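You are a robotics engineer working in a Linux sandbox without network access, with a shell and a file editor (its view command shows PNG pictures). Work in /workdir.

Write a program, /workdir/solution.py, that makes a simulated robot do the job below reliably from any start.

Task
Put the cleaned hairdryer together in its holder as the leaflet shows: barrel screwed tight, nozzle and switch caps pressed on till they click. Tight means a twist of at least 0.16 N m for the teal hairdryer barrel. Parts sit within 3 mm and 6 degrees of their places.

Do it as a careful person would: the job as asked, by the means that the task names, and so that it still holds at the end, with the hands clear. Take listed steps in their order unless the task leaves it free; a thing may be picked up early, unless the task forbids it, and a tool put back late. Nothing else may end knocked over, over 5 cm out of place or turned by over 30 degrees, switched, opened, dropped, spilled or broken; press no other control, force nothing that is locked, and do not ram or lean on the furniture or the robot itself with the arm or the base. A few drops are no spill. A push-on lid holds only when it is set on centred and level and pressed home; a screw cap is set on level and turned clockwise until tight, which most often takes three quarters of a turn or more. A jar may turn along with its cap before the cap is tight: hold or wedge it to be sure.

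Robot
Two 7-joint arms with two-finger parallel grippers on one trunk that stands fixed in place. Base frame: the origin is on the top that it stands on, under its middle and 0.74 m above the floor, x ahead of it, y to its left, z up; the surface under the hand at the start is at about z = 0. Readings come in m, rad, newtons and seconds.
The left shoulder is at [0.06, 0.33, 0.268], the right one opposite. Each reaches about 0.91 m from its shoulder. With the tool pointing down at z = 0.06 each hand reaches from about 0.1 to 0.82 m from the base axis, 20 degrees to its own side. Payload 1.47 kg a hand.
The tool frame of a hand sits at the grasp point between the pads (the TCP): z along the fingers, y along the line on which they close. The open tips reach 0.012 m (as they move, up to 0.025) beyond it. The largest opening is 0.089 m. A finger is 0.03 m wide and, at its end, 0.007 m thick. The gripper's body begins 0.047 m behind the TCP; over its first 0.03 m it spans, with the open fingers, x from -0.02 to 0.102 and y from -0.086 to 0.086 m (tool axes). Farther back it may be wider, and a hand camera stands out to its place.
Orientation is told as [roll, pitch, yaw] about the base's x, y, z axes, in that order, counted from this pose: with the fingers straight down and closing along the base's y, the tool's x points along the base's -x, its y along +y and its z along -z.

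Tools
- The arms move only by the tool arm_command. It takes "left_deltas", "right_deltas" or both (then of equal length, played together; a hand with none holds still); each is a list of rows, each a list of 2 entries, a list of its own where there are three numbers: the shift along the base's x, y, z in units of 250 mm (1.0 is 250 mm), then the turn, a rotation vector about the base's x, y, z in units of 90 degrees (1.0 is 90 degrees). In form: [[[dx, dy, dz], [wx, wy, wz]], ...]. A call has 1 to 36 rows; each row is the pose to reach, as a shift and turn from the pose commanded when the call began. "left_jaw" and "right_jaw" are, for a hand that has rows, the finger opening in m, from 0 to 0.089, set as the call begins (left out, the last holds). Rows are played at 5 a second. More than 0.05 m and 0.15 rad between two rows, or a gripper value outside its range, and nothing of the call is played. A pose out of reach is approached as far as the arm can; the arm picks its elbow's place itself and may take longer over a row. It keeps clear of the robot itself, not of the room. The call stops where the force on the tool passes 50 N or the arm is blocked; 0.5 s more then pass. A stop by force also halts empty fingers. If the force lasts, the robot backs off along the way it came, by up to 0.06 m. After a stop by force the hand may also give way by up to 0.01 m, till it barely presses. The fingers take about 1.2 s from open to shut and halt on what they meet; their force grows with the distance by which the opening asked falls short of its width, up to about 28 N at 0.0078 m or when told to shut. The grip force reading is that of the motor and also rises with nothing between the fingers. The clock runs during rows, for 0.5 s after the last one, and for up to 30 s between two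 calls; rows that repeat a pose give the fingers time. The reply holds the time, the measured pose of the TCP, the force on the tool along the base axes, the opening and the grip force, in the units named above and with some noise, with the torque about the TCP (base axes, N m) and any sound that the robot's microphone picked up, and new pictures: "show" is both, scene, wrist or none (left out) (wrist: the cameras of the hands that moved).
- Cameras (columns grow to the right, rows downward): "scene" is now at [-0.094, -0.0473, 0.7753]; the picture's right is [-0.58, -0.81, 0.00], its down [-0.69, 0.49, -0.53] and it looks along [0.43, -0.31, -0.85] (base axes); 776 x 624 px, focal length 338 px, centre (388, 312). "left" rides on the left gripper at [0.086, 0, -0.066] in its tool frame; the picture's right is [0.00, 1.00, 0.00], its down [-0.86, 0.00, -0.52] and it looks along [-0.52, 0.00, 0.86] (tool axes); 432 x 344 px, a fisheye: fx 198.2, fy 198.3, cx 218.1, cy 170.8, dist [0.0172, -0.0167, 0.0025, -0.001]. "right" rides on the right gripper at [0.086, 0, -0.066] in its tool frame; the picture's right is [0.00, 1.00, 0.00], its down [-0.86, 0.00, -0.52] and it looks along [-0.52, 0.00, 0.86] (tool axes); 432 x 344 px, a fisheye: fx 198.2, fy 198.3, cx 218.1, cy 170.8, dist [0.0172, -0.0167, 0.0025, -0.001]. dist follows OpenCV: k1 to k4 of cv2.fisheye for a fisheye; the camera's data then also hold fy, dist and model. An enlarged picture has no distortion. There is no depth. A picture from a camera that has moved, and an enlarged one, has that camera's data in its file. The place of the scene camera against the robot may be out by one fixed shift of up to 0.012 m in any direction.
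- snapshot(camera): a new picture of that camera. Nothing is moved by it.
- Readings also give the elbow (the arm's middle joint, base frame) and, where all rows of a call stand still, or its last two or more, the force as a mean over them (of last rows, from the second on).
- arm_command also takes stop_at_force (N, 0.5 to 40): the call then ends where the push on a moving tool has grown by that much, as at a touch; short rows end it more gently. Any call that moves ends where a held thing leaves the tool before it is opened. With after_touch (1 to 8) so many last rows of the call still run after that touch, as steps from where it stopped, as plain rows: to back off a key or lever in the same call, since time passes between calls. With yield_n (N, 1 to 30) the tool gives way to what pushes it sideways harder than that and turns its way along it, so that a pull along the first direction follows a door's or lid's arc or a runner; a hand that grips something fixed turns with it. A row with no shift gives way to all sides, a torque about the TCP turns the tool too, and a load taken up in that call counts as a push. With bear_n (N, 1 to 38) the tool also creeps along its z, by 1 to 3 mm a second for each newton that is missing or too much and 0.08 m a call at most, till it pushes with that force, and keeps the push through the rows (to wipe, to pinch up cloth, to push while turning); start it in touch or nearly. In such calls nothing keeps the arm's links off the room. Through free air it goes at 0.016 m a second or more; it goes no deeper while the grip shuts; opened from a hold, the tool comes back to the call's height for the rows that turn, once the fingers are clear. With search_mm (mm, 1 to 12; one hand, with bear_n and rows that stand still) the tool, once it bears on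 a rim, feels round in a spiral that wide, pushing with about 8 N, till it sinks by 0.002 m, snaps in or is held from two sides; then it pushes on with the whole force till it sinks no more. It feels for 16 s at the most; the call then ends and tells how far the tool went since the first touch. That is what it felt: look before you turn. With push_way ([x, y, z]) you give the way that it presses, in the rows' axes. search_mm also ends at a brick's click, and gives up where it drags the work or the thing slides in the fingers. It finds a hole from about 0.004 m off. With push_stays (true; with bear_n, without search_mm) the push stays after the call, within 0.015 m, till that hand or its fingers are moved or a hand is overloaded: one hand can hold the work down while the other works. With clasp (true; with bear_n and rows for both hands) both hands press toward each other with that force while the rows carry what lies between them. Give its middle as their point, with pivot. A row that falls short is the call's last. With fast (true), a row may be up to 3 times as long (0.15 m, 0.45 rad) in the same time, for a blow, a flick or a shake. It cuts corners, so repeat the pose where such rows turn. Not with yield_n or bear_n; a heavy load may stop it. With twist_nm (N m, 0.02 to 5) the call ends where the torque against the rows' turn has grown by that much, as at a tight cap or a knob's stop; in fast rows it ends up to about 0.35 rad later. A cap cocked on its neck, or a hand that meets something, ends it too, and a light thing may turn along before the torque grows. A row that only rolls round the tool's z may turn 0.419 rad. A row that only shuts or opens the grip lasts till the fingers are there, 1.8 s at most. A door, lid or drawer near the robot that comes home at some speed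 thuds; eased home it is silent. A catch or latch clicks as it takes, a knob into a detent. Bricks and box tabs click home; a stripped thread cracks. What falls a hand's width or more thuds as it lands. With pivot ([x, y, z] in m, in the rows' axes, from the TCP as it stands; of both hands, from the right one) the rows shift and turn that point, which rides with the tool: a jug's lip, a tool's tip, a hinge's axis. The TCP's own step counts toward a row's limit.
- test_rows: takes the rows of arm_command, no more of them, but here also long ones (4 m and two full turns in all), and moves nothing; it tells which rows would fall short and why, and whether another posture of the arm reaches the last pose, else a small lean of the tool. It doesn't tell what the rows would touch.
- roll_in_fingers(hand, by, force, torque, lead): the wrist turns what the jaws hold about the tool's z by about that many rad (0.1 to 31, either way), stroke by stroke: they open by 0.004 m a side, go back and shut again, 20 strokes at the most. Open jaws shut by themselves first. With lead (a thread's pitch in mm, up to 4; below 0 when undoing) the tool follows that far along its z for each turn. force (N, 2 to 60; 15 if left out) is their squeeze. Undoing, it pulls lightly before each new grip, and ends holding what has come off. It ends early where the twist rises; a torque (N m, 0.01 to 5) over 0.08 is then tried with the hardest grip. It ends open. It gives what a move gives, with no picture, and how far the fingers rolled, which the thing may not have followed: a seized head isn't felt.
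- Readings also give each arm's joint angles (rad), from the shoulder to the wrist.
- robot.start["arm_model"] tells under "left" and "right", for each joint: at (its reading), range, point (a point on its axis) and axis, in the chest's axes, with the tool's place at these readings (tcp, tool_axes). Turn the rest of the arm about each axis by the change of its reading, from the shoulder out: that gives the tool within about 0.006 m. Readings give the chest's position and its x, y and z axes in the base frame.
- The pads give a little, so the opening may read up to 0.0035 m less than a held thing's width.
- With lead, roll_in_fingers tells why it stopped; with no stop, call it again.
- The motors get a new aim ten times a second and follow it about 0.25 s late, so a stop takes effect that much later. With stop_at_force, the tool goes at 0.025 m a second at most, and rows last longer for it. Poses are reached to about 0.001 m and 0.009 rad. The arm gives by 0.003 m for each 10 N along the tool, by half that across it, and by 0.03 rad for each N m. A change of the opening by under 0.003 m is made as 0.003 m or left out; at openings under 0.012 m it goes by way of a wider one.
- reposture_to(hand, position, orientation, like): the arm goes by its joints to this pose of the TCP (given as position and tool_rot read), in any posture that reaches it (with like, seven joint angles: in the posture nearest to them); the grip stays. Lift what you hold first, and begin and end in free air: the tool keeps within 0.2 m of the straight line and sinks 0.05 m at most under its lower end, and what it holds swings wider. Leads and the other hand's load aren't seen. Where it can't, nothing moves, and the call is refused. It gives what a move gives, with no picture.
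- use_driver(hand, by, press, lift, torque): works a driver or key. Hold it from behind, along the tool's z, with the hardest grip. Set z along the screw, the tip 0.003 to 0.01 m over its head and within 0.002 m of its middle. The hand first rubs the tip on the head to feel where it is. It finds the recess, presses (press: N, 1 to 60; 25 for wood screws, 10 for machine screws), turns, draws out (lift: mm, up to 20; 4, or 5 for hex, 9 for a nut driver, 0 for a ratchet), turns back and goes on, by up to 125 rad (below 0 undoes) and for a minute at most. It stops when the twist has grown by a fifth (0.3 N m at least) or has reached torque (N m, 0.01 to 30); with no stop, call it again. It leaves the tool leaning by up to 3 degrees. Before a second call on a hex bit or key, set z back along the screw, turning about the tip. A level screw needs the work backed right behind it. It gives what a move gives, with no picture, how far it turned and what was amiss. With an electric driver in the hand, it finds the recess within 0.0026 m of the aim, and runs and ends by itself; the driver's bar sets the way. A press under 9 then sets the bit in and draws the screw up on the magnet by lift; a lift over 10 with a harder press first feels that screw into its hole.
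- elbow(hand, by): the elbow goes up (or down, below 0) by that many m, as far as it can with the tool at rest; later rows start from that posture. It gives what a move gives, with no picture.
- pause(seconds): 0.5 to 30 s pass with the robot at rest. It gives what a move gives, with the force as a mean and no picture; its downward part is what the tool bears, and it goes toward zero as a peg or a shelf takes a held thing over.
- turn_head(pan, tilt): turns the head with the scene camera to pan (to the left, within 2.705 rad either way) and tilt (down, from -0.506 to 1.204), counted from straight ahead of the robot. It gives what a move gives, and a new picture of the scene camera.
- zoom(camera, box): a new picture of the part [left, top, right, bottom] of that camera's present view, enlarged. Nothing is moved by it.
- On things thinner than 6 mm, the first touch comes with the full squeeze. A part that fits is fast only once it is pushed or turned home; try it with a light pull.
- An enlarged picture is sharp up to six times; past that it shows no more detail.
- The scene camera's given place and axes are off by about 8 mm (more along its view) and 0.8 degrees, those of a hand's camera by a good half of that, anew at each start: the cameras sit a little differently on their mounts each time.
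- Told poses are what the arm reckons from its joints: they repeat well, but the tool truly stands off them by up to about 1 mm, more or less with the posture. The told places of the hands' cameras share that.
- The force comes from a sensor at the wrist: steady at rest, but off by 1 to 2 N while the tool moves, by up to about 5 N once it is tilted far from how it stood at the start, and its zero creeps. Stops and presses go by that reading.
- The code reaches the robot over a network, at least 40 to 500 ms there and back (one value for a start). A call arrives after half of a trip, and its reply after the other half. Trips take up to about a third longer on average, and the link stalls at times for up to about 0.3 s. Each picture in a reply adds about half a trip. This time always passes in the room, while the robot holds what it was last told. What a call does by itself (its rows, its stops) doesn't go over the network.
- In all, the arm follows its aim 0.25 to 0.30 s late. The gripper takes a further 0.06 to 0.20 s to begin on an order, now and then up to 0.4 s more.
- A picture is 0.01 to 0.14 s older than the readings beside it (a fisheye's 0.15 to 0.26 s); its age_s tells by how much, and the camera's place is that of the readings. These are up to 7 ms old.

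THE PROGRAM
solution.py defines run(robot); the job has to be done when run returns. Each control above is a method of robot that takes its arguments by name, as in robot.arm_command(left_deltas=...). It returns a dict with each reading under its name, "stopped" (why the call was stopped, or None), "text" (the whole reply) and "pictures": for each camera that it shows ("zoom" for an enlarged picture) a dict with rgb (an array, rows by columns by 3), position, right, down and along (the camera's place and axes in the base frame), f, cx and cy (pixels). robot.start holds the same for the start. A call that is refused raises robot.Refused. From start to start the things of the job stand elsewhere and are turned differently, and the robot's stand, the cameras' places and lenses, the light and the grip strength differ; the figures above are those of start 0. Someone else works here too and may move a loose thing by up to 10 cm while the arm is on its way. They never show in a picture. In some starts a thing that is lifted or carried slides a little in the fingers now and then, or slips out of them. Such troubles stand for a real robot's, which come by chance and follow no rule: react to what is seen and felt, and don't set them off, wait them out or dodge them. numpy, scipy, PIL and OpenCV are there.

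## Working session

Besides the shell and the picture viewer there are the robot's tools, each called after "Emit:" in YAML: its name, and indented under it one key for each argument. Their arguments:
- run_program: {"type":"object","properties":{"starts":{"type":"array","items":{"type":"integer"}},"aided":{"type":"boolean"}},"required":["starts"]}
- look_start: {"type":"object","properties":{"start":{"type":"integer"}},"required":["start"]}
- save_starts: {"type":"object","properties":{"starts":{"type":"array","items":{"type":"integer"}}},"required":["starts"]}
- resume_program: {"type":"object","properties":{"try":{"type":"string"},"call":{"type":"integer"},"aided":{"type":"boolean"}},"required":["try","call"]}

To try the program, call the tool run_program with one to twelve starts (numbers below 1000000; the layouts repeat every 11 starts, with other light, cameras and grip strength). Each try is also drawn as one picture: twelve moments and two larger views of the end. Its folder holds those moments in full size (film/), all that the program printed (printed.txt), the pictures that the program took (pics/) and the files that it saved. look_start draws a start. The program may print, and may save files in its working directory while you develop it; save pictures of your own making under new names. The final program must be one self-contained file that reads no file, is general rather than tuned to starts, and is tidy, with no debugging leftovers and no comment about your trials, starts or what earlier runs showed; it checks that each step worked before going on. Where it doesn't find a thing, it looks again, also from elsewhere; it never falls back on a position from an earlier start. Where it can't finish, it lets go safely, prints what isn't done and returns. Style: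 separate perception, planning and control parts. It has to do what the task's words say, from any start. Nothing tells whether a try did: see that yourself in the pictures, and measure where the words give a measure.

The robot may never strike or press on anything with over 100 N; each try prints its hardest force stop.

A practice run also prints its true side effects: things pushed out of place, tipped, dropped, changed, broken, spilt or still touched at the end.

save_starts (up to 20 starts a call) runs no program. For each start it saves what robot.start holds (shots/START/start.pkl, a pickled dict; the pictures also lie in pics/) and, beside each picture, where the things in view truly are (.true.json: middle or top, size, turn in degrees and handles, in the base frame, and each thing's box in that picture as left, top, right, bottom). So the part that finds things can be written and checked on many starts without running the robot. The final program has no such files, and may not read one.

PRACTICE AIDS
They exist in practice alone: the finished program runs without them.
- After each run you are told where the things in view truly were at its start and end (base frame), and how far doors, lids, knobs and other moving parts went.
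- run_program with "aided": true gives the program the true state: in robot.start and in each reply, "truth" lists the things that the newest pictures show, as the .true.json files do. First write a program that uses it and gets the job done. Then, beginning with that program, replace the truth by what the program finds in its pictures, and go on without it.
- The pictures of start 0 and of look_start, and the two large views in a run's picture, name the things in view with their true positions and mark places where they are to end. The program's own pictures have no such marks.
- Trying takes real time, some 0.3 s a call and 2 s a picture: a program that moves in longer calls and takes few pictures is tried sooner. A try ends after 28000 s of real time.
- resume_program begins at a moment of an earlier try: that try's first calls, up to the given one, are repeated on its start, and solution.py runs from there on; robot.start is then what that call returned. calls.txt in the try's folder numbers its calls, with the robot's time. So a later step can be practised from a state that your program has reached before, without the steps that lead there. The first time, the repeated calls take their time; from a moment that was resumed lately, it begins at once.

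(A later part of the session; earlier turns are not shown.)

```bash
cd /workdir && cat src/h_hand.py src/i_job.py src/d_scene.py
```

```text
class Hand:
    """Picks parts up and puts them down or in, and checks by sight and feel that this worked."""

    def __init__(self, arm, scout):
        self.arm, self.scout, self.scene = arm, scout, scout.scene
        self.move = None  # the move whose part is in the hand
        self.sight = None  # where the last picture showed that part in the tool's frame

    @property
    def load(self):
        return Body(self.move.load.shape, self.arm.tool @ self.move.load.pose)

    def pick(self, move):
        arm, scout, body = self.arm, self.scout, self.scene.loose[move.load.shape]
        arm.jaws(move.grip.opening)
        arm.travel(move.fetch[1])
        scout.check_surroundings(body)
        arm.go([move.fetch[2]], 25)
        views = [scout.check_place(body)]
        tool = body.pose @ inverse(move.load.pose)
        arm.go([backed(tool)])
        try:
            views += self.grasp(body, move.grip, tool)
        except Setback:
            arm.jaws(move.grip.opening)
            arm.go([backed(tool)], 12)
            raise
        self.move = move
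        del self.scene.loose[body.shape]
        align([on_table(body, 2)], views, self.scene.bodies(), reach=2)
        held = inverse(arm.tool) @ body.pose
        move.load.pose = moved(held, (0, -apply(held, move.grip.point)[1], 0))
        self.sight = inverse(arm.tool) @ fit_in_hand(self.load, views[-1], self.scene.bodies())[1]

    def grasp(self, body, grip, tool):
        """Puts the fingers round a part and shuts them; gives views of it from before and after they shut."""
        arm, name = self.arm, body.shape.name
        if arm.feel(backed(tool, 5), force=5, step=5) or arm.feel(tool, force=5, step=2.5):
            raise Setback(f"the fingers met something on their way to the {name}")
        before = self.scout.check_place(body)
        arm.jaws(0)
        if not -4 < arm.opening - grip.width < 2:
            self.scout.lose(body.shape, body.middle)
            raise Setback(f"the fingers closed to {arm.opening:.0f} mm, not on the {name}")
        return [before, arm.close_view(body)]

    def check_load(self):
        """Looks whether the part has slid in the fingers, and takes that into account; tells whether it is seen."""
        arm, load = self.arm, self.move.load
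        expected = Body(load.shape, arm.tool @ self.sight)
        share, pose = find_in_hand(expected, arm.close_view(expected), self.scene.bodies())
        shifted = np.linalg.norm(apply(pose, load.shape.middle) - expected.middle)
        tipped = np.linalg.norm(turn_between(expected.pose, pose)) / DEG
        if share > 0.35 and (shifted > 1.5 or tipped > 2.5):
            print(f"The {load.shape.name} has slid by {shifted:.1f} mm and {tipped:.0f} degrees in the fingers.")
            sight = inverse(arm.tool) @ pose
            load.pose, self.sight = sight @ inverse(self.sight) @ load.pose, sight
        return share > 0.35

    def keeps_hold(self):
        """Whether the part is still between the fingers; if not, notes where it was lost."""
        self.arm.jaws(0)
        if not self.arm.holds:
            self.scout.lose(self.load.shape, self.load.middle)
            self.move = None
        return self.arm.holds

    def carry(self):
        """Lifts the part and carries it to a little over its goal."""
        tool, way = self.arm.tool, self.move.carry
        self.arm.go(straight(tool, at_height(tool, way[0][2, 3]), 12) + way[1:], 25)

    def release(self):
        """Lets go of the part and draws back; gives the part as it was left."""
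        body = self.load
        self.arm.jaws(self.move.grip.opening)
        self.move = None
        self.arm.go([moved(self.arm.tool, UP * 25)], 6)
        return body

    def set_down(self):
        goal, tool = self.move.goal, self.move.tool
        if not self.arm.feel(moved(tool, UP * 10), force=4, step=5):
            self.arm.feel(moved(tool, UP * -15), force=4, step=2)
        body = self.release()
        if abs(body.place[2] - goal[2, 3]) < 6 and any(abs(tilt_of(goal) / DEG - tilt) < 3 for tilt, _ in body.shape.rests):
            self.scene.loose[body.shape] = Body(body.shape, moved(goal, (body.place - place_of(goal)) * (1, 1, 0)))
        else:
            self.scout.lose(body.shape, body.middle)

    def put_in(self, step):
        """Lowers the part till it rests on what is under it, or else lifts it again; tells whether it went in."""
        arm, near, tool = self.arm, self.arm.tool, self.move.tool
        arm.settle(moved(tool, UP * (step.entry - step.seat + 4)))
        arm.feel(moved(tool, UP * -4), force=6, step=2.5)
        gap, last_gap = self.load.place[2] - step.seat - step.touch, np.inf
        while 2.5 < gap < last_gap - 1.5:
            print(f"The {step.part.name} has caught {gap:.1f} mm too high.")
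            arm.follow([arm.tool] * 5, bear_n=8, search_mm=3, push_way=DOWN)
            arm.ease()
            gap, last_gap = self.load.place[2] - step.seat - step.touch, gap
        if gap > 2.5:
            arm.go([at_height(arm.tool, near[2, 3])], 8)
        return gap <= 2.5

    def centre(self, axis):
        """Shifts the part within its play toward an upright axis."""
        height = self.load.place[2] + 0.5
        for _ in range(3):
            way = np.append(axis[:2], height) - self.load.place
            if np.hypot(*way[:2]) < 0.7 or self.arm.feel(moved(self.arm.tool, way), force=3, step=0.6):
                break

    def press_home(self, step):
        """Presses harder and harder till the part clicks."""
        arm = self.arm
        for force in (10, 16, 22, 28, 33, 38):
            if "snap" not in arm.heard:
                arm.follow([arm.tool] * 6, bear_n=force, push_way=DOWN)
        if "snap" not in arm.heard:
            arm.feel(moved(arm.tool, UP * -30), force=40, step=1.0)
        arm.ease()
        if "snap" not in arm.heard:
            raise Setback(f"the {step.part.name} did not click")
        print(f"The {step.part.name} has clicked home.")

    def screw_tight(self, step):
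        """Turns the barrel clockwise, stroke by stroke, and then little by little till it is tight."""
        arm, axis = self.arm, shift(*place_of(self.move.goal))

        def turned(angles):
            return [axis @ turn(0, 0, -angle) @ inverse(axis) @ arm.tool for angle in angles] or [arm.tool]

        for _ in range(8):
            stroke = np.arange(0.145, min(MOST_TWIST - arm.wrist_turn, 5.3), 0.145)
            snug = arm.follow(turned(stroke), bear_n=4, twist_nm=0.1)
            barrel = at_height(axis, self.load.place[2])
            arm.jaws(self.move.grip.opening)
            arm.follow(turned(-np.arange(0.13, arm.wrist_turn + MOST_TWIST, 0.13)))
            arm.go([tool_pose((*axis[:2, 3], arm.tool[2, 3]), heading_of(arm.tool))])
            zero = arm.reading("ft_torque")[2]
            arm.jaws(0)
            self.move.load.pose = inverse(arm.tool) @ barrel
            for _ in range(25 if snug else 0):
                arm.follow(turned([0.04, 0.04]))
                twist = arm.reading("ft_torque")[2] - zero
                if twist >= TIGHT:
                    print(f"The barrel is tight at {twist:.2f} N m.")
                    return
        if self.load.place[2] < step.seat + step.touch - 2:
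            self.release()
            raise Failure("the barrel does not get tight")
        raise Setback("the barrel's thread does not take")


# ======================================================================================================================
# The job
# ======================================================================================================================

TRIES = 12  # moves of one part, those that only bring it within better reach included


class Job:
    """Goes through the leaflet's steps, each till its part is seen to be in place."""

    def __init__(self, robot):
        self.arm, self.idle_arm, self.scene = Arm(robot, "right"), Arm(robot, "left"), Scene()
        self.scout = Scout(self.arm, self.scene)
        self.hand, self.kinematics = Hand(self.arm, self.scout), Kinematics(robot.start)

    @property
    def steps_left(self):
        return [step for step in STEPS if step.part not in self.scene.fixed]

    def planner(self, step):
        return Planner(self.scene, step, self.kinematics, self.arm.reaches)

    def run(self):
        self.clear_idle_arm()
        self.scout.find_all()
        for step in STEPS:
            self.do(step)

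    def clear_idle_arm(self):
        arm = self.idle_arm
        azimuth, twist, _ = ring_place(arm.tool, arm.base)
        arm.go(swing((azimuth, twist, 280), (70 * DEG, twist, 280), height=max(320, arm.tool[2, 3]), base=arm.base))

    def do(self, step):
        failed = []
        for _ in range(TRIES):
            move = None
            try:
                self.free_hand(step)
                self.scout.locate(step)
                self.arm.ascend()
                planner = self.planner(step)
                move = planner.next_move(failed)
                if move is None:
                    self.scout.lose(step.part, self.scene.loose[step.part].middle)
                    raise Setback(f"the {step.part.name} can't be taken hold of where it is")
                self.hand.pick(move)
                self.hand.carry()
                if move.seats:
                    self.fit(step, planner)
                    return
                self.check_load(planner)
                self.hand.set_down()
            except Setback as setback:
                print(f"Setback: {setback}.")
                failed += move.fetch[-1:] if move else []
        raise Failure(f"the {step.part.name} did not get into its place in {TRIES} moves")

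    def check_load(self, planner):
        if not (self.hand.check_load() and planner.allows(self.hand.move)):
            raise Setback(f"the {planner.step.part.name} no longer sits well in the fingers")

    def fit(self, step, planner):
        """Puts in the part that the hand holds over its seat, fastens it, and looks at it."""
        hand, self.arm.heard = self.hand, ""
        for _ in range(3):
            self.check_load(planner)
            if hand.put_in(step):
                break
        else:
            raise Setback(f"the {step.part.name} does not go in")
        if step.fastening == "snap":
            hand.press_home(step)
        elif step.fastening == "screw":
            hand.screw_tight(step)
        else:
            hand.centre(axis_of(step, self.scene))
        self.scout.inspect(step, hand.release())
        print(f"The {step.part.name} is in its place.")

    def free_hand(self, step):
        """Sets down what a setback has left in the hand."""
        hand = self.hand
        if hand.move and hand.keeps_hold():
            hand.check_load()
            if not self.planner(step).way_out(hand.move, self.arm.tool):
                raise Failure(f"there is no room to set the {step.part.name} down")
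            hand.carry()
            hand.set_down()

    def withdraw(self):
        """Leaves the hand empty and clear of the work."""
        try:
            for step in self.steps_left[:1]:
                self.free_hand(step)
        except (Failure, Setback):
            if self.hand.move and self.hand.keeps_hold():
                self.arm.feel(at_height(self.arm.tool, 20), force=4, step=5)
                self.hand.release()
        self.arm.travel(station(-90 * DEG))


def run(robot):
    job = Job(robot)
    for stage in (job.run, job.withdraw):
        try:
            stage()
        except (Failure, Setback, robot.Refused) as trouble:
            print(f"Stopped: {trouble}.")
    missing = ", ".join(step.part.name for step in job.steps_left)
    print(f"Not done: {missing}." if missing else "The hairdryer is put together.")
TABLE_MIDDLE, TABLE_SPREAD = (260, -330), 520  # of the square in which things are looked for


class Scene:
    """What is known of the things around the robot."""

    def __init__(self):
        self.fixed, self.loose, self.boards = {}, {}, np.zeros((0, 3))  # the first two give a shape's body
        self.overview = []

    def bodies(self, but=None):
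        return [body for body in (*self.fixed.values(), *self.loose.values()) if body.shape is not but]

    def top(self, body):
        """The height of a body, or of the hairdryer as far as it is put together if that is higher."""
        return max(other.points[:, 2].max() for other in (body, *self.fixed.values()))

    def lay_over(self, fit, views):
        """Lays a body over the views; gives the share of its edges that fit, and how sure it is to be there."""
        body, others = fit.body, self.bodies(but=fit.body.shape)
        share = align([fit], views, others, reach=max(4.0, body.shape.radius / 8))[0]
        return share, certainty(body, views, others)

    def merit(self, body, views):
        """How well the views show a body that may be on the table; 0 if they don't."""
        share, sure = self.lay_over(on_table(body), views)
        return share + 0.3 * min(sure, 0.7) + 0.04 * (tilt_of(body.pose) < 0.1) if share > 0.6 and sure > 0.25 else 0.0

    def still_shows(self, body, view):
        """Whether a close view, in which the fingers may hide much, shows a loose body at about its place."""
        share, sure = self.lay_over(on_table(body), [view])
        return share > 0.4 and not sure < 0.2

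    def shows_afloat(self, body, views):
        """Whether the views show a body at about its pose, from which it may be shifted and tilted in any way."""
        return self.lay_over(Fit(body, (3, 3, 5, 0.04, 0.04, 0.08 * bool(body.shape.period))), views)[0] > 0.45

    def find_holder(self):
        """Finds the holder in the overview, and by it roughly the camera's mount."""
        views = self.overview
        for body in sightings(resting(HOLDER, HOLDER.rests[0], TABLE_MIDDLE), views, TABLE_SPREAD, most=1):
            align([on_table(body)], views, reach=14)
            share = align([on_table(body)], views, reach=8, calibrate=1)[0]
            reverse = Body(HOLDER, body.pose @ shift(100, 0, 0) @ turn(0, 0, np.pi))
            body = max(body, reverse, key=lambda way_round: certainty(way_round, views))
            if share > 0.5 and certainty(body, views) > 0.4:
                self.fixed[HOLDER] = body
        return HOLDER in self.fixed

    def find_parts(self):
        """Looks in the overview for the parts whose places aren't known."""
        for part in PARTS:
            if part not in self.loose and part not in self.fixed:
                self.find(part, self.overview, TABLE_MIDDLE, TABLE_SPREAD, least=0.7)

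    def find(self, shape, views, centre, spread, least):
        """Looks within `spread` of `centre` for a loose part, however it lies, that shows with a merit of `least`."""
        others, best, most = [STAND, *self.bodies(but=shape)], None, least
        for rest in shape.rests:
            for body in sightings(resting(shape, rest, centre), views, spread, others):
                merit = self.merit(body, views)
                if merit > most:
                    self.loose[shape], best, most = body, body, merit
            if most > 0.95:
                centre, spread = best.middle, 30
        return best is not None

    def calibrate(self, bodies, views, reach, freedom=1.0):
        """Fits the camera's mount together with the places of the holder and of these bodies."""
        others = [body for body in self.loose.values() if body not in bodies]
        align([on_table(body, 3) for body in (self.fixed[HOLDER], *bodies)], views, others, reach, freedom)

    def find_boards(self, views):
        points = stereo_points(views)
        points = points[(points[:, 2] > 25) & ~np.any([body.contains(points, 20) for body in self.bodies()], axis=0)]
        self.boards = boards_among(points)

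    def gone(self, view):
        """The loose parts whose places the view shows without them."""
        return [body for body in self.loose.values() if view.frames(view.project(body.middle), 20)
                and certainty(body, [view], self.bodies(but=body.shape)) < 0.2]

    def bare(self, place, radius):
        """Whether the table is bare around this place."""
        spots, tints = place + np.vstack([circle(radius, 0), circle(radius / 2, 0, 6)]), []
        for view in self.overview:
            pixels = view.project(spots)
            column, row = pixels[view.frames(pixels)].astype(int).T
            tints += list(view.colour_maps["beige"][row, column][view.clear[row, column]])
        return len(tints) > 10 and np.mean(tints) > 80


def fit_in_hand(body, view, others, lean=0.0, aside=4.0):
    """Lays a held body over the view; gives the share of its edges that fit, and its pose.

    It may tip between the pads, slide along the fingers (or at the angle `lean` to them), and `aside` across that.
    """
    body, pads = Body(body.shape, body.pose), view.hand.pose @ shift(0, 0, 12) @ turn(0, lean, 0)
    return align([Fit(body, (aside, 0.3, 4, 0.003, 0.08, 0), pads)], [view], others, reach=2.5)[0], body.pose


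def find_in_hand(body, view, others):
    """The same for a body that may have slid far. One view hardly tells depth, so the plainest slide is preferred."""
    tool, shape, found = view.hand.pose, body.shape, []
    small = view.coarser(0.7 / view.grain(place_of(tool)))
    for lean, aside in {(0, 0), (round(lean_of(tool), 1), 0), (0, 4)}:
        pads = tool @ shift(0, 0, 12) @ turn(0, lean, 0)
        slides = np.array(list(product(np.arange(-2 * aside, 2 * aside + 1) * 1.5, [0], np.arange(-6, 22, 1.5))))
        slides, guesses = slides @ pads[:3, :3].T, []
        for pitch in np.arange(-4, 5) * min(0.1, 3 / shape.radius):
            tipped = Body(shape, pads @ turn(0, pitch, 0) @ inverse(pads) @ body.pose)
            scores = np.nan_to_num(likeness(tipped, small, slides, [tipped, view.hand], least=0.2))
            guesses.append((scores.max(), Body(shape, moved(tipped.pose, slides[scores.argmax()]))))
        for guess in [body] + [guess for _, guess in sorted(guesses, key=lambda pair: -pair[0])[:2]]:
            share, pose = fit_in_hand(guess, view, others, lean, aside + 0.3)
            found.append((share + 0.05 * (guess is body) + 0.08 * (aside == 0), share, pose))
    return max(found, key=lambda entry: entry[0])[1:]
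```

```bash
cd /workdir && cat src/c_vision.py
```

```text
# ======================================================================================================================
# Perception
# ======================================================================================================================

DIRECTIONS = 8  # edge directions that are told apart in a search


def tones_of(rgb, blur):
    """A picture on a scale on which a contrast counts alike in light and shade."""
    return cv2.GaussianBlur(np.log(rgb.astype(np.float32) + 50), (0, 0), blur)


def in_percent(shares):
    return np.round(shares * 100).astype(np.int8)


class Mount:
    """How the hand's camera truly sits against its told pose."""

    def __init__(self):
        self.error = np.eye(4)


class View:
    """A picture of the hand's camera, with the gripper as it stood in it."""

    def __init__(self, picture, mount, hand):
        self.rgb, self.mount, self.hand, self.levels = picture["rgb"], mount, hand, {}
        self.focus = np.array([picture["f"], picture.get("fy", picture["f"])])
        self.centre = np.array([picture["cx"], picture["cy"]])
        self.fisheye = picture["dist"] if picture.get("model") == "fisheye" else None
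        self.told = shift(*np.array(picture["position"]) * 1000)
        self.told[:3, :3] = Rotation.from_matrix(np.c_[picture["right"], picture["down"], picture["along"]]).as_matrix()

    @property
    def pose(self):
        return self.told @ self.mount.error

    @property
    def eye(self):
        return place_of(self.pose)

    def bend(self, angle):
        return 1 + sum(k * angle ** (2 * i) for i, k in enumerate(self.fisheye, 1))

    def pixels(self, local):
        """Where points in the camera's frame show."""
        if self.fisheye is None:
            return self.centre + self.focus * local[..., :2] / np.maximum(local[..., 2:], 1e-3)
        off = np.linalg.norm(local[..., :2], axis=-1, keepdims=True) + 1e-9
        angle = np.arctan2(off, local[..., 2:])
        return self.centre + self.focus * angle * self.bend(angle) * local[..., :2] / off

    def project(self, points):
        return self.pixels(apply(inverse(self.pose), points))

    def rays(self, pixels):
        """The directions, in the base frame, in which these pixels look."""
        flat = (np.asarray(pixels, float) - self.centre) / self.focus
        if self.fisheye is not None:
            angle = bent = np.linalg.norm(flat, axis=1, keepdims=True) + 1e-9
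            for _ in range(4):
                angle = bent / self.bend(angle)
            flat = flat * np.tan(angle) / bent
        return unit(np.c_[flat, np.ones(len(flat))] @ self.pose[:3, :3].T)

    def frames(self, pixels, border=4):
        return np.all((pixels > border) & (pixels < np.array(self.rgb.shape[1::-1]) - 1 - border), axis=-1)

    @cached_property
    def ground(self):
        """The place on the table in the middle of the picture."""
        ray = self.rays([np.array(self.rgb.shape[1::-1]) / 2])[0]
        return self.eye - ray * self.eye[2] / min(ray[2], -0.3)

    def shows(self, body):
        """Whether some of the body may lie within the picture."""
        return bool(self.frames(self.project(body.middle), -body.shape.radius / self.grain(body.middle)))

    def grain(self, place):
        """The size of a pixel at this place."""
        return max(apply(inverse(self.pose), place)[2], 1.0) / self.focus[0]

    def coarser(self, factor):
        """The same view with pixels about that many times as large."""
        level = int(np.clip(round(2 * np.log2(factor)), 0, 5))
        if level and level not in self.levels:
            scale = 2 ** (-level / 2)
            small = self.levels[level] = object.__new__(View)
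            small.mount, small.hand, small.fisheye, small.told = self.mount, self.hand, self.fisheye, self.told
            small.rgb = cv2.resize(self.rgb, None, fx=scale, fy=scale, interpolation=cv2.INTER_AREA)
            small.focus, small.centre = self.focus * scale, (self.centre + 0.5) * scale - 0.5
        return self.levels.get(level, self)

    @cached_property
    def tones(self):
        return tones_of(self.rgb, blur=0.8)

    @cached_property
    def clear(self):
        """The pixels that the gripper does not cover."""
        mask = np.ones(self.rgb.shape[:2], np.uint8)
        for solid in self.hand.shape.solids:
            local = apply(inverse(self.pose) @ self.hand.pose, solid.edges()[:, :3])
            local = local[local[:, 2] > 20]
            if len(local) > 2:
                cv2.fillConvexPoly(mask, cv2.convexHull(np.round(self.pixels(local)).astype(np.int32)), 0)
        return cv2.erode(mask, np.ones((7, 7), np.uint8), borderValue=0).astype(bool)

    @cached_property
    def edge_maps(self):
        """For each direction, how much more like an edge than their surroundings the pixels look, in percent."""
        tones = tones_of(self.rgb, blur=1.06)
        dx, dy = cv2.Sobel(tones, -1, 1, 0) / 8, cv2.Sobel(tones, -1, 0, 1) / 8
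        slopes = np.array([np.linalg.norm(dx * np.sin(a) - dy * np.cos(a), axis=2)
                           for a in np.arange(DIRECTIONS, dtype=np.float32) * np.float32(np.pi / DIRECTIONS)])
        maps = np.clip((slopes - 1.5 * np.roll(slopes, DIRECTIONS // 2, 0) - 0.006) / 0.025, 0, 1)
        maps = np.array([cv2.dilate(m, np.ones((3, 3), np.uint8)) for m in maps])
        return in_percent(maps - cv2.blur(maps.mean(0), (21, 21)))

    @cached_property
    def colour_maps(self):
        """For each colour of the models, how well the pixels match it, in percent. The table sets the white balance."""
        red, green, blue = np.moveaxis(np.log(cv2.GaussianBlur(self.rgb.astype(np.float32), (0, 0), 1.2) + 8), 2, 0)
        warm, cool, light = red - green, blue - green, np.maximum(np.maximum(red, green), blue)
        table = (warm > 0) & (warm < 0.25) & (cool > -0.35) & (cool < -0.08) & (light > 4.2)
        usual = [np.median(c[table]) for c in (warm, cool, light)] if table.mean() > 0.05 else (0.1, -0.18, 5.0)
        warm, cool, light = warm - usual[0], cool - usual[1], light - usual[2]

        def above(value, low, high):
            return np.clip((value - low) / (high - low), 0, 1)

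        plain = above(np.hypot(warm + 0.08, cool - 0.17), 0.35, 0.2)
        matches = {"teal": above(warm, -0.2, -0.45) * above(cool, 0.55, 0.35),
                   "red": above(warm, 0.35, 0.7) * above(cool, -0.2, 0),
                   "blue": above(cool, 0.4, 0.65),
                   "copper": cv2.dilate(above(warm, 0.06, 0.2) * above(cool, -0.02, -0.14), np.ones((3, 3), np.uint8)),
                   "black": above(light, -0.4, -0.8) * plain,
                   "grey": above(cool, 0.04, 0.12) * above(light, -1.3, -0.9) * plain,
                   "steel": above(cool, -0.05, 0.07) * above(light, -1.2, -0.8) * plain,
                   "pale": above(cool, 0, 0.08) * above(light, -0.35, -0.05) * plain,
                   "beige": above(cool, 0.1, 0.02) * above(np.hypot(warm, cool + 0.08), 0.4, 0.25)}
        return {colour: in_percent(match) for colour, match in matches.items()}


def in_sight(points, eye, bodies):
    """Which of the points no body hides from the eye."""
    seen = np.ones(len(points), bool)
    for body in bodies:
        rays = unit(eye - points)
        to_middle = body.middle - points
        along = (to_middle * rays).sum(1)
        half = np.sqrt(np.maximum(body.shape.radius ** 2 - (to_middle ** 2).sum(1) + along ** 2, 0))
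        first, last = np.maximum(along - half, 1.5), np.minimum(along + half, np.linalg.norm(eye - points, axis=1) - 20)
        ask = seen & (last > first)
        if ask.any():
            steps = np.linspace(first[ask], last[ask], int((last - first)[ask].max() / 3) + 2).T
            probes = points[ask, None] + rays[ask, None] * steps[..., None]
            seen[ask] = ~body.contains(probes.reshape(-1, 3), -0.4).reshape(steps.shape).any(1)
    return seen


def outline(body, eye, blockers, most=None):
    """The points and directions of the edges that a body shows to the eye past the blockers."""
    rows = body.shape.edges
    local = apply(inverse(body.pose), eye)
    left, right = (rows[:, 6:12].reshape(-1, 2, 3) @ local > body.shape.face_offsets).T
    rows = rows[(left != right) | (left & (rows[:, 12] > 0))]
    if most:
        rows = rows[::len(rows) // most + 1]
    points, ways = apply(body.pose, rows[:, :3]), rows[:, 3:6] @ body.pose[:3, :3].T
    seen = in_sight(points, eye, blockers)
    return points[seen], ways[seen]


def likeness(body, view, offsets, blockers=(), least=0.7):
    """How well the view shows the body moved by each offset (0 to about 1); nan where under `least` of it is seen."""
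    back = inverse(view.pose)
    shifts = (np.asarray(offsets) @ back[:3, :3].T).astype(np.float32)[:, None]
    height, width = view.clear.shape

    def look_up(points, maps, layers=0):
        pixels = view.pixels(apply(back, points).astype(np.float32) + shifts)
        column, row = (np.clip(pixels[..., i] + 0.5, 0, size - 1).astype(int) for i, size in enumerate((width, height)))
        usable = view.clear[row, column]
        return (maps[layers, row, column] * usable).sum(1) / 100, usable.sum(1)

    matches = []
    for colour, spots in body.shape.colours.items():
        spots = apply(body.pose, spots)
        total, used = look_up(spots[in_sight(spots, view.eye, blockers)], view.colour_maps[colour][None])
        matches.append((total + 0.05) / (used + 0.1))
    colour = np.mean(matches, axis=0)
    if colour.max() < 0.2 and not blockers:
        return np.zeros(len(shifts))
    points, ways = outline(body, view.eye, blockers, most=130)
    if len(points) < 10:
        return np.full(len(shifts), np.nan)
    across = view.project(points + ways) - view.project(points)
    layers = np.round(np.arctan2(across[:, 1], across[:, 0]) * DIRECTIONS / np.pi).astype(int) % DIRECTIONS
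    found, count = look_up(points, view.edge_maps, layers)
    score = found / np.maximum(count, 1) * (0.2 + 0.8 * colour) / 0.7
    return np.where(count > least * len(points), score, np.nan)


def nearest_edges(view, pixels, normals, reach):
    """How far along its normal, within `reach` pixels, an edge lies from each pixel, and how clear it is."""
    steps = np.arange(-reach - 1, reach + 1.01, 0.5)
    profile = 0
    for aside in (-2, 0, 2):
        at = (pixels + aside * normals[:, ::-1] * (-1, 1))[:, None] + steps[:, None] * normals[:, None]
        profile = profile + cv2.remap(view.tones, at.astype(np.float32), None, cv2.INTER_CUBIC,
                                      borderMode=cv2.BORDER_REPLICATE) / 3
    slope = np.linalg.norm(profile[:, 2:] - profile[:, :-2], axis=2)
    peak = (slope[:, 1:-1] >= slope[:, :-2]) & (slope[:, 1:-1] > slope[:, 2:])
    merit = peak * np.clip(slope[:, 1:-1] - 0.01, 0, 0.08) * np.exp(-(steps[2:-2] / reach) ** 2)
    rows, best = np.arange(len(pixels)), merit.argmax(1) + 1
    before, top, after = slope[rows, best - 1], slope[rows, best], slope[rows, best + 1]
    offset = steps[best + 1] + 0.25 * (before - after) / np.minimum(before - 2 * top + after, -1e-9)
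    return np.where(merit.any(1), offset, 0), np.clip((top - 0.01) / 0.04, 0, 1) * merit.any(1)


class Fit:
    """A body that is to be laid over pictures, and how far it may shift along and turn about the axes of `about`."""

    def __init__(self, body, slack, about=None):
        self.body, self.slack, self.first = body, np.array(slack, float), body.pose
        self.about = shift(*body.place) if about is None else about

    def set(self, step):
        self.body.pose = self.about @ nudge(step) @ inverse(self.about) @ self.first


def nudge(step):
    """The pose of a small shift and turn, given as six numbers."""
    return shift(*step[:3]) @ turn(*step[3:])


def edge_misses(fit, view, others, span):
    """How far the body's edges miss the picture's, and how that changes as the body or the camera moves."""
    points, ways = outline(fit.body, view.eye, [fit.body, *others])
    pixels = view.project(points)
    keep = view.frames(pixels)
    points, ways, pixels = points[keep], ways[keep], pixels[keep]
    if len(points) < 5:
        return None
    normals = unit((view.project(points + 0.1 * ways) - pixels)[:, ::-1] * (-1, 1))
    window = max(2.0, span / view.grain(fit.body.middle))
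    miss, weight = nearest_edges(view, pixels, normals, window)
    seen = apply(inverse(view.pose), points)
    pull = np.stack([((view.pixels(seen + 0.1 * axis) - pixels) * normals).sum(1) * 10 for axis in np.eye(3)], axis=1)
    own = pull @ view.pose[:3, :3].T @ fit.about[:3, :3]
    return (miss, weight, np.full(len(miss), window / 3),
            np.c_[own, np.cross(apply(inverse(fit.about), points), own)], -np.c_[pull, np.cross(seen, pull)])


def align(fits, views, others=(), reach=3.0, calibrate=0.0):
    """Moves the bodies till their edges lie on those in the views; tells for each what share of them then does.

    `reach` is how far off an edge may be at first. With `calibrate`, the camera's mount is fitted as well: 1 leaves it
    as free as it is at the start.
    """
    mount, first_error = views[0].mount, views[0].mount.error
    slack = np.concatenate([fit.slack for fit in fits] + [np.repeat([6, 0.015], 3) * calibrate])
    state, shares = np.zeros(len(slack)), np.zeros(len(fits))
    for span in np.geomspace(reach, 0.5, 7):
        blocks = []
        for index, fit in enumerate(fits):
            around = [*others, *(other.body for other in fits if other is not fit)]
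            for view in views:
                found = view.shows(fit.body) and edge_misses(fit, view, [view.hand, *around], span)
                if found:
                    slope = np.zeros((len(found[0]), len(slack)))
                    slope[:, 6 * index:6 * index + 6], slope[:, -6:] = found[3:]
                    blocks.append((*found[:3], slope * slack, np.full(len(slope), index)))
        if not blocks:
            return np.zeros(len(fits))
        miss, weight, tolerance, slope, owner = (np.concatenate(column) for column in zip(*blocks))
        step = np.zeros(len(slack))
        for _ in range(6):
            trust = weight / (tolerance ** 2 + (miss - slope @ step) ** 2) / 10
            step = np.linalg.solve(slope.T * trust @ slope + np.eye(len(slack)), slope.T @ (trust * miss) - state)
        state += step
        for fit, values in zip(fits, (state * slack).reshape(-1, 6)):
            fit.set(values)
        mount.error = first_error @ nudge((state * slack)[-6:])
        agreeing = weight * (np.abs(miss - slope @ step) < 2 * tolerance)
        shares = np.bincount(owner, agreeing, len(fits)) / np.maximum(np.bincount(owner, minlength=len(fits)), 1)
    return shares


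def resting(shape, rest, place):
    """The shape as it lies on the table with its middle over a place, tilted toward x."""
    tilt, spin = np.multiply(rest, DEG)
    pose = turn(0, tilt, 0) @ turn(0, 0, spin) @ shift(*-shape.middle)
    return Body(shape, moved(pose, (*place[:2], -(apply(pose, shape.points)[:, 2].min() if tilt else pose[2, 3]))))


def is_lying(body):
    return bool(np.sin(tilt_of(body.pose)) > 0.3)


def likely_poses(body, views, spread, swing, grain):
    """Yields the poses that the views suggest for a body that may slide by `spread` and turn by `swing`, best first.

    The views are taken with pixels of the size `grain`, and the poses tried three of those apart.
    """
    shape, centre, step, tile = body.shape, body.middle * (1, 1, 0), 3 * grain, 20
    axis = np.arange(-spread, spread + step, step)
    grid = centre + np.stack(np.meshgrid(axis, axis, 0.0, indexing="ij"), axis=-1)[:, :, 0]
    swing = min(swing, np.pi if is_lying(body) else shape.period / 2)
    angles = np.linspace(-swing, swing, int(np.ceil(2 * swing * shape.radius / (1.5 * step))) + 1)
    poses = [turn(0, 0, angle) @ moved(body.pose, -centre) for angle in angles]
    total, seen = np.zeros((2, len(poses), len(axis), len(axis)), np.float32)
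    for view in views:
        view = view.coarser(grain / view.grain(view.ground))
        tinted = np.max([view.colour_maps[colour] for colour in shape.colours], axis=0) > 50
        busy = view.edge_maps.max(0) > 50
        size = int(min(shape.radius, 25) / grain) * 2 + 1
        likely = cv2.dilate(tinted.astype(np.uint8), np.ones((size // 2, size // 2), np.uint8))
        likely &= cv2.dilate(busy.astype(np.uint8), np.ones((size + 12, size + 12), np.uint8))
        pixels = view.project(grid + UP * body.middle[2])
        framed = view.frames(pixels)
        column, row = np.moveaxis((pixels * framed[..., None]).astype(int), -1, 0)
        framed &= view.clear[row, column]
        worth = framed & (likely[row, column] > 0)
        scores = np.tile(np.where(framed, 0, np.nan).astype(np.float32), (len(poses), 1, 1))
        for i, j in np.unique(np.argwhere(worth) // tile, axis=0) * tile:
            cells = np.nonzero(worth[i:i + tile, j:j + tile])
            places = grid[i:i + tile, j:j + tile][cells]
            anchor = places.mean(0)
            for score, pose in zip(scores, poses):
                trial = Body(shape, moved(pose, anchor))
                score[i:i + tile, j:j + tile][cells] = likeness(trial, view, places - anchor, [trial] * (spread < 50))
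        seen += np.isfinite(scores)
        total += np.isfinite(scores) * maximum_filter(np.nan_to_num(scores), (1, 3, 3))
    merit = uniform_filter(total / (seen + 0.5), (1, 3, 3))
    while merit.max() > 0.15:
        index, *cell = np.unravel_index(merit.argmax(), merit.shape)
        yield Body(shape, moved(poses[index], grid[tuple(cell)]))
        near = np.linalg.norm(grid - grid[tuple(cell)], axis=-1) < max(12, 0.5 * shape.radius)
        merit[(np.abs(wrapped(angles - angles[index])) < 2.3)[:, None, None] & near] = 0


def sightings(body, views, spread, others=(), most=3):
    """The likeliest poses of a body that are clear of the other bodies: found coarsely, then each more finely."""
    grain = float(np.clip(body.shape.radius / 32, 0.9, 3))
    rough = (found for found in likely_poses(body, views, spread, np.pi, grain)
             if not any(other.contains(found.points, -3 * grain).any() for other in others))
    return [next(likely_poses(found, views, 7 * grain, 0.4, max(0.6 * grain, 0.9)), found)
            for found in islice(rough, most)]


def on_table(body, slack=8.0):
    """The fit of a body that may slide and turn on the table, and roll if it lies on its side."""
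    lying = is_lying(body)
    about = shift(*body.middle) @ turn(0, 0, bearing(body.pose[:3, 2]))
    return Fit(body, (slack, slack, 0, 0.15 * lying, 0, 0.15 * bool(lying or body.shape.period)), about)


def certainty(body, views, others=()):
    """How well the views agree that the body is there (0 to about 1); nan if none shows its place."""
    scores = [likeness(body, view.coarser(0.9 / view.grain(body.middle)), np.zeros((1, 3)), [body, *others])[0]
              for view in views if view.shows(body)]
    scores = [score for score in scores if np.isfinite(score)]
    return float(np.mean(scores)) if scores else np.nan


def stereo_points(views):
    """Points on the surfaces around, found by matching the marks in each view with those in the next two."""
    finder, marks, points = cv2.SIFT_create(contrastThreshold=0.015), [], []
    for view in views:
        keys, looks = finder.detectAndCompute(cv2.cvtColor(view.rgb, cv2.COLOR_RGB2GRAY), view.clear.astype(np.uint8))
        if len(keys) > 10:
            marks.append((view, view.rays([key.pt for key in keys]), np.sqrt(looks / looks.sum(1, keepdims=True))))
    for index, (view, rays, looks) in enumerate(marks):
        for other, other_rays, other_looks in marks[index + 1:index + 3]:
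            base = other.eye - view.eye
            unlike = np.sqrt(np.maximum(2 - 2 * looks @ other_looks.T, 0))
            unlike[np.abs(unit(np.cross(base, rays)) @ other_rays.T) > 0.012] = 2
            match, ranked = unlike.argmin(1), np.sort(unlike, axis=1)
            good = (ranked[:, 0] < 0.45) & (ranked[:, 0] < 0.8 * ranked[:, 1])
            good &= unlike.argmin(0)[match] == np.arange(len(match))
            a, b = rays[good], other_rays[match[good]]
            cosine = (a * b).sum(1)
            depth = (a @ base - cosine * (b @ base)) / np.maximum(1 - cosine ** 2, 1e-6)
            points.append((view.eye + a * depth[:, None])[(depth > 100) & (depth < 800) & (cosine < np.cos(0.12))])
    return np.vstack(points) if points else np.zeros((0, 3))


def boards_among(points, border=25.0, spacing=10.0):
    """Points all over the upright boards (leaflets, furniture) on which these scattered points lie."""
    random, boards = np.random.default_rng(0), [np.zeros((0, 3))]
    while len(points) >= 12:
        corners = points[random.integers(len(points), size=(3, 1500))]
        normals = unit(np.cross(corners[1] - corners[0], corners[2] - corners[0]))
        votes = np.abs(points @ normals.T - (corners[0] * normals).sum(1)) < 4
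        votes &= np.linalg.norm(points[:, None] - corners[0], axis=2) < 250
        votes &= np.linalg.norm(normals[:, :2], axis=1) > 0.65
        on = votes[:, votes.sum(0).argmax()]
        if on.sum() < 12:
            break
        for _ in range(3):
            middle = points[on].mean(0)
            normal = np.linalg.svd(points[on] - middle, full_matrices=False)[2][2]
            along = unit(np.cross(UP, normal))
            slope = np.cross(normal, along)
            across, up, off = ((points - middle) @ np.c_[along, slope, normal]).T
            spots = np.sort(np.r_[across[np.abs(off) < 6], -np.inf, 0, np.inf])
            gaps = np.nonzero(np.diff(spots) > 60)[0]
            left, right = spots[gaps + 1][spots[gaps + 1] <= 0].max(), spots[gaps][spots[gaps] >= 0].min()
            within = (across >= left) & (across <= right)
            on = on | within & (np.abs(off) < 6)
        grid = np.meshgrid(np.arange(left - border, right + border, spacing),
                           np.arange(-middle[2] / max(slope[2], 0.5), up[on].max() + border, spacing))
        boards.append(middle + np.outer(grid[0], along) + np.outer(grid[1], slope))
        points = points[~(on | within & (np.abs(off) < 25))]
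    return np.vstack(boards)
```

```bash
cd /workdir && cat runs/027_start18/printed.txt | head -40; ls runs/027_start18; cat dev/lg.sh; cat dev/rec.py; grep -n -i "barrel" runs/027_start18/dev.txt | head -60
```

```text
Setback: the part has slipped out of the fingers.
Setback: the barrel can't be taken hold of where it is.
Setback: the barrel can't be taken hold of where it is.
Setback: the barrel can't be taken hold of where it is.
Setback: the barrel can't be taken hold of where it is.
Setback: the barrel can't be taken hold of where it is.
Setback: the barrel can't be taken hold of where it is.
Setback: the barrel can't be taken hold of where it is.
Setback: the barrel can't be taken hold of where it is.
Stopped: the barrel did not get into its place in 12 moves.
Not done: barrel, grille, nozzle, red cap, blue cap.
cpu 150 s, calls 516
calls.txt
dev.txt
film
film.png
pics
printed.txt
rec.pkl
solution.py
#!/bin/bash
# lg.sh RUN [from call] [to call] [grep -v pattern]: short dev log; failed test_rows are only counted
awk -v a=${2:-0} -v b=${3:-99999} '($1+0>=a && $1+0<=b) || $1 !~ /^[0-9]+$/' /workdir/runs/$1*/dev.txt | sed -E "s/.stops so far[^]]*N.,? ?//" | grep -v "cmd {} .*\[\]$" | awk '/^[0-9]+ test:/{n++;next} n{print "   ("n" failed tests)";n=0} {print}' | grep -v "right_jaw': 0.0[1-9]\|stop_at_force': 5\|overview\|^4[0-9] laid" | sed -E "s/\[\"?.?stopped in row/[row/; s/the commanded pose.*//; s/\(right hand\)//; s/  +/ /g; s/the force on the tool changed by as much as was asked/TOUCH/; s/'//g; s/, push_way: \[0, 0, -1\]//; s/\[ /[/g; s/ \]/]/g; s/,//g" | cut -c1-${W:-190} | grep -v "${4:-XXXX}" | head -${N:-70}


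# ---- dev recorder
import pickle as _pickle, time as _time, traceback as _tb
np.set_printoptions(precision=2,suppress=True,linewidth=200)
_Q=[0]; _LOG=[]; _N=[0]; _print=print
def _note(*a): _LOG.append('%d '%_N[0]+' '.join(str(x) for x in a))
def print(*a):
    _note('##',*a)
    if not str(a[0]).startswith('The') or 'slid' in a[0] or 'caught' in a[0] or 'together' in a[0]: _print(*a)
class _Rec:
    def __init__(s,robot): s._r=robot; s.start=robot.start; s.Refused=robot.Refused; s.log=[('start',{},robot.start)]
    def __getattr__(s,n):
        f=getattr(s._r,n)
        def call(**k):
            try: r=f(**k)
            except s.Refused as e:
                s.log.append((n,k,str(e))); _N[0]+=1; _note('REFUSED',e); raise
            s.log.append((n,k,r)); _N[0]+=1
            if 'right_joint angles' in r: _Q[0]=r['right_joint angles']
            if n=='test_rows' and 'every row' not in r['text']: _note('test:',r['text'][:300].replace('\n',' | '))
            if n=='reposture_to': _note('REPOSTURE',k,r['right_joint angles'],r['stopped'])
            if n=='arm_command':
                x=[l for l in r['text'].split('\n') if not l.startswith(('left','right','chest','head ','time'))]
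                o={a:b for a,b in k.items() if 'deltas' not in a}
                if x or o: _note('  cmd',o,np.array(r['right_position'])*1000,'F',r['right_contact_force'],'T',r['right_ft_torque'],'w',r['right_grip_width'],'q7',r['right_joint angles'][6],x)
            return r
        return call
def _wrap(owner,name,say):
    f=owner[name] if isinstance(owner,dict) else getattr(owner,name)
    def g(*a,**k):
        r=f(*a,**k); say(r,*a,**k); return r
    if isinstance(owner,dict): owner[name]=g
    else: setattr(owner,name,g)
def _p(T): return '%s h%.0f l%.0f tw%.0f'%(place_of(T).round(),heading_of(T)/DEG,lean_of(T)/DEG,ring_place(T)[1]/DEG)
_wrap(Scene,'lay_over',lambda r,s,f,v: (len(v)<5 or r[0]>0.55) and _note('laid',f.body.shape.name,len(v),f.body.middle,'tilt %.0f'%(tilt_of(f.body.pose)/DEG),'share %.2f c %.2f'%r))
_wrap(Scene,'find',lambda r,s,p,*a,**k: r or _note('NOT FOUND',p.name))
_wrap(Scene,'gone',lambda r,s,v,*a: _note('overview',[(b.shape.name,round(certainty(b,[v],s.bodies(but=b.shape)),2)) for b in s.loose.values() if v.frames(v.project(b.middle),20)]))
_wrap(Scene,'calibrate',lambda r,s,b,v,**k: _note('mount',place_of(v[0].mount.error),turn_between(np.eye(4),v[0].mount.error)*1000))
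_wrap(globals(),'is_seated',lambda r,st,b,sc: _note('seated',st.part.name,r,b.place-axis_of(st,sc),'tilt %.1f'%(tilt_of(b.pose)/DEG)))
_wrap(Planner,'next_move',lambda m,s,*a: _note('PLAN',s.step.part.name,m and (_p(m.fetch[-1]),'->',_p(m.tool),m.seats),np.array(_Q[0])))
_wrap(globals(),'find_in_hand',lambda r,b,v,*a,**k: _note('in hand',b.shape.name,'share %.2f'%r[0],'change',(apply(r[1],b.shape.middle)-b.middle)@v.hand.pose[:3,:3],turn_between(b.pose,r[1])@v.hand.pose[:3,:3]/DEG))
_run=run
def run(robot):
    R=_Rec(robot); t=_time.process_time()
    try: _run(R)
    except Exception:
        _note(_tb.format_exc()); _print(_tb.format_exc()[-600:])
    finally:
        if type(robot).__name__!='Replay': _pickle.dump([(n,a,{**r,'pictures':{k:{**p,'rgb':None} for k,p in (r.get('pictures') or {}).items()}} if isinstance(r,dict) else r) for n,a,r in R.log],open('rec.pkl','wb'))
        open('dev.txt','w').write('\n'.join(_LOG)+'\n'); _print('cpu %.0f s, calls %d'%(_time.process_time()-t,len(R.log)-1))
11:51 laid barrel 15 [ 202.46 -567.18   28.61] tilt 96 share 0.89 c 0.65
139:212 overview [('motor', 0.6), ('coil', 0.71), ('barrel', 0.54), ('nozzle', 0.64)]
154:241 overview [('coil', 0.58), ('barrel', 0.39), ('grille', 0.67), ('nozzle', 0.59), ('red cap', 0.76), ('blue cap', 0.7)]
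169:270 overview [('sleeve', 0.97), ('barrel', 0.63), ('grille', 0.68), ('nozzle', 0.74), ('red cap', 0.75), ('blue cap', 0.48)]
182:295 PLAN barrel ('[ 215. -567.   34.] h0 l-0 tw57', '->', '[ 261. -641.   34.] h30 l-0 tw87', False) [-0.19 -0.73  0.26  2.52  0.17  1.34  0.39]
184:298 overview [('barrel', 0.58), ('nozzle', 0.81)]
185:300 laid barrel 1 [ 203.01 -567.1    28.61] tilt 96 share 0.78 c 0.69
188:304 laid barrel 1 [ 202.98 -566.77   28.61] tilt 96 share 0.70 c 0.61
190:308 in hand barrel share 0.83 change [0.06 0.05 0.05] [-0.01 -0.14  0.  ]
194:315 PLAN barrel ('[ 264. -639.   32.] h30 l35 tw66', '->', '[ 255. -644.   68.] h210 l-61 tw-122', False) [-0.21 -0.64 -0.63  2.37 -0.37  1.34 -1.15]
196:318 overview [('nozzle', nan), ('barrel', 0.77)]
197:320 laid barrel 1 [ 251.33 -648.91   28.61] tilt 96 share 0.83 c 0.75
200:324 laid barrel 1 [ 250.73 -648.13   28.61] tilt 96 share 0.91 c 0.20
202:329 in hand barrel share 0.99 change [-0.29 -0.35 -0.01] [-0.04  0.03 -0.  ]
247:377 PLAN barrel ('[ 250. -647.   85.] h-54 l-0 tw5', '->', '[ 251. -647.   85.] h-60 l0 tw-1', False) [-0.45 -0.5  -0.01  2.39 -0.01  1.25  2.03]
249:380 overview [('grille', 0.67), ('nozzle', 0.81), ('red cap', 0.61), ('barrel', 0.4)]
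250:382 laid barrel 1 [ 249.8  -647.37   52.35] tilt 0 share 0.87 c 0.70
253:386 laid barrel 1 [ 249.78 -647.09   52.35] tilt 0 share 0.83 c 0.70
255:390 in hand barrel share 0.90 change [ 0.07  0.02 -0.14] [ 0.04  0.05 -0.  ]
259:397 PLAN barrel ('[ 251. -647.   85.] h-60 l0 tw-1', '->', '[ 336. -291.  141.] h150 l-0 tw142', True) [-0.37 -0.6  -0.53  2.38 -0.3   1.3   0.31]
261:400 overview [('grille', 0.71), ('nozzle', 0.84), ('red cap', 0.56), ('barrel', 0.4)]
262:402 laid barrel 1 [ 250.38 -647.31   52.35] tilt 0 share 0.88 c 0.70
265:406 laid barrel 1 [ 249.81 -646.77   52.35] tilt 0 share 0.52 c 0.69
270:423 laid barrel 6 [ 463.13 -447.07   28.61] tilt 96 share 0.90 c 0.61
271:423 laid barrel 6 [ 498.02 -424.18   28.61] tilt 96 share 0.55 c 0.27
272:424 PLAN barrel None [-0.25 -0.54 -0.33  2.39 -0.17  1.27  0.17]
273:424 ## Setback: the barrel can't be taken hold of where it is.
274:436 laid barrel 6 [ 462.36 -446.87   28.61] tilt 96 share 0.87 c 0.55
275:436 laid barrel 6 [ 495.46 -432.48   28.61] tilt 96 share 0.60 c 0.28
276:437 PLAN barrel None [-0.29 -0.53 -0.28  2.39 -0.15  1.27  0.15]
277:437 ## Setback: the barrel can't be taken hold of where it is.
278:449 laid barrel 6 [ 463.25 -447.11   28.61] tilt 96 share 0.88 c 0.59
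279:449 laid barrel 6 [ 495.41 -432.95   28.61] tilt 96 share 0.59 c 0.27
280:450 PLAN barrel None [-0.37 -0.52 -0.21  2.39 -0.11  1.26  0.1 ]
281:450 ## Setback: the barrel can't be taken hold of where it is.
282:462 laid barrel 6 [ 463.2  -447.15   28.61] tilt 96 share 0.90 c 0.57
283:462 laid barrel 6 [ 497.54 -425.41   28.61] tilt 96 share 0.56 c 0.22
284:463 PLAN barrel None [-0.45 -0.51 -0.15  2.39 -0.08  1.26  0.08]
285:463 ## Setback: the barrel can't be taken hold of where it is.
286:475 laid barrel 6 [ 463.24 -446.96   28.61] tilt 96 share 0.88 c 0.58
287:475 laid barrel 6 [ 494.52 -434.21   28.61] tilt 96 share 0.58 c 0.23
288:476 PLAN barrel None [-0.5  -0.51 -0.11  2.4  -0.05  1.25  0.05]
289:476 ## Setback: the barrel can't be taken hold of where it is.
290:488 laid barrel 6 [ 463.1  -446.98   28.61] tilt 96 share 0.87 c 0.61
291:488 laid barrel 6 [ 497.23 -426.73   28.61] tilt 96 share 0.60 c 0.25
292:489 PLAN barrel None [-0.57 -0.51 -0.04  2.39 -0.02  1.25  0.03]
293:489 ## Setback: the barrel can't be taken hold of where it is.
294:501 laid barrel 6 [ 462.11 -446.76   28.61] tilt 96 share 0.85 c 0.60
295:501 laid barrel 6 [ 490.65 -449.17   28.61] tilt 96 share 0.58 c 0.22
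296:502 PLAN barrel None [-0.65 -0.51  0.02  2.4   0.01  1.25 -0.01]
297:502 ## Setback: the barrel can't be taken hold of where it is.
298:514 laid barrel 6 [ 462.37 -447.     28.61] tilt 96 share 0.88 c 0.58
299:514 laid barrel 6 [ 494.93 -429.53   28.61] tilt 96 share 0.55 c 0.21
300:515 PLAN barrel None [-0.73 -0.51  0.09  2.4   0.04  1.25 -0.04]
301:515 ## Setback: the barrel can't be taken hold of where it is.
302:515 ## Stopped: the barrel did not get into its place in 12 moves.
303:516 ## Not done: barrel, grille, nozzle, red cap, blue cap.
```

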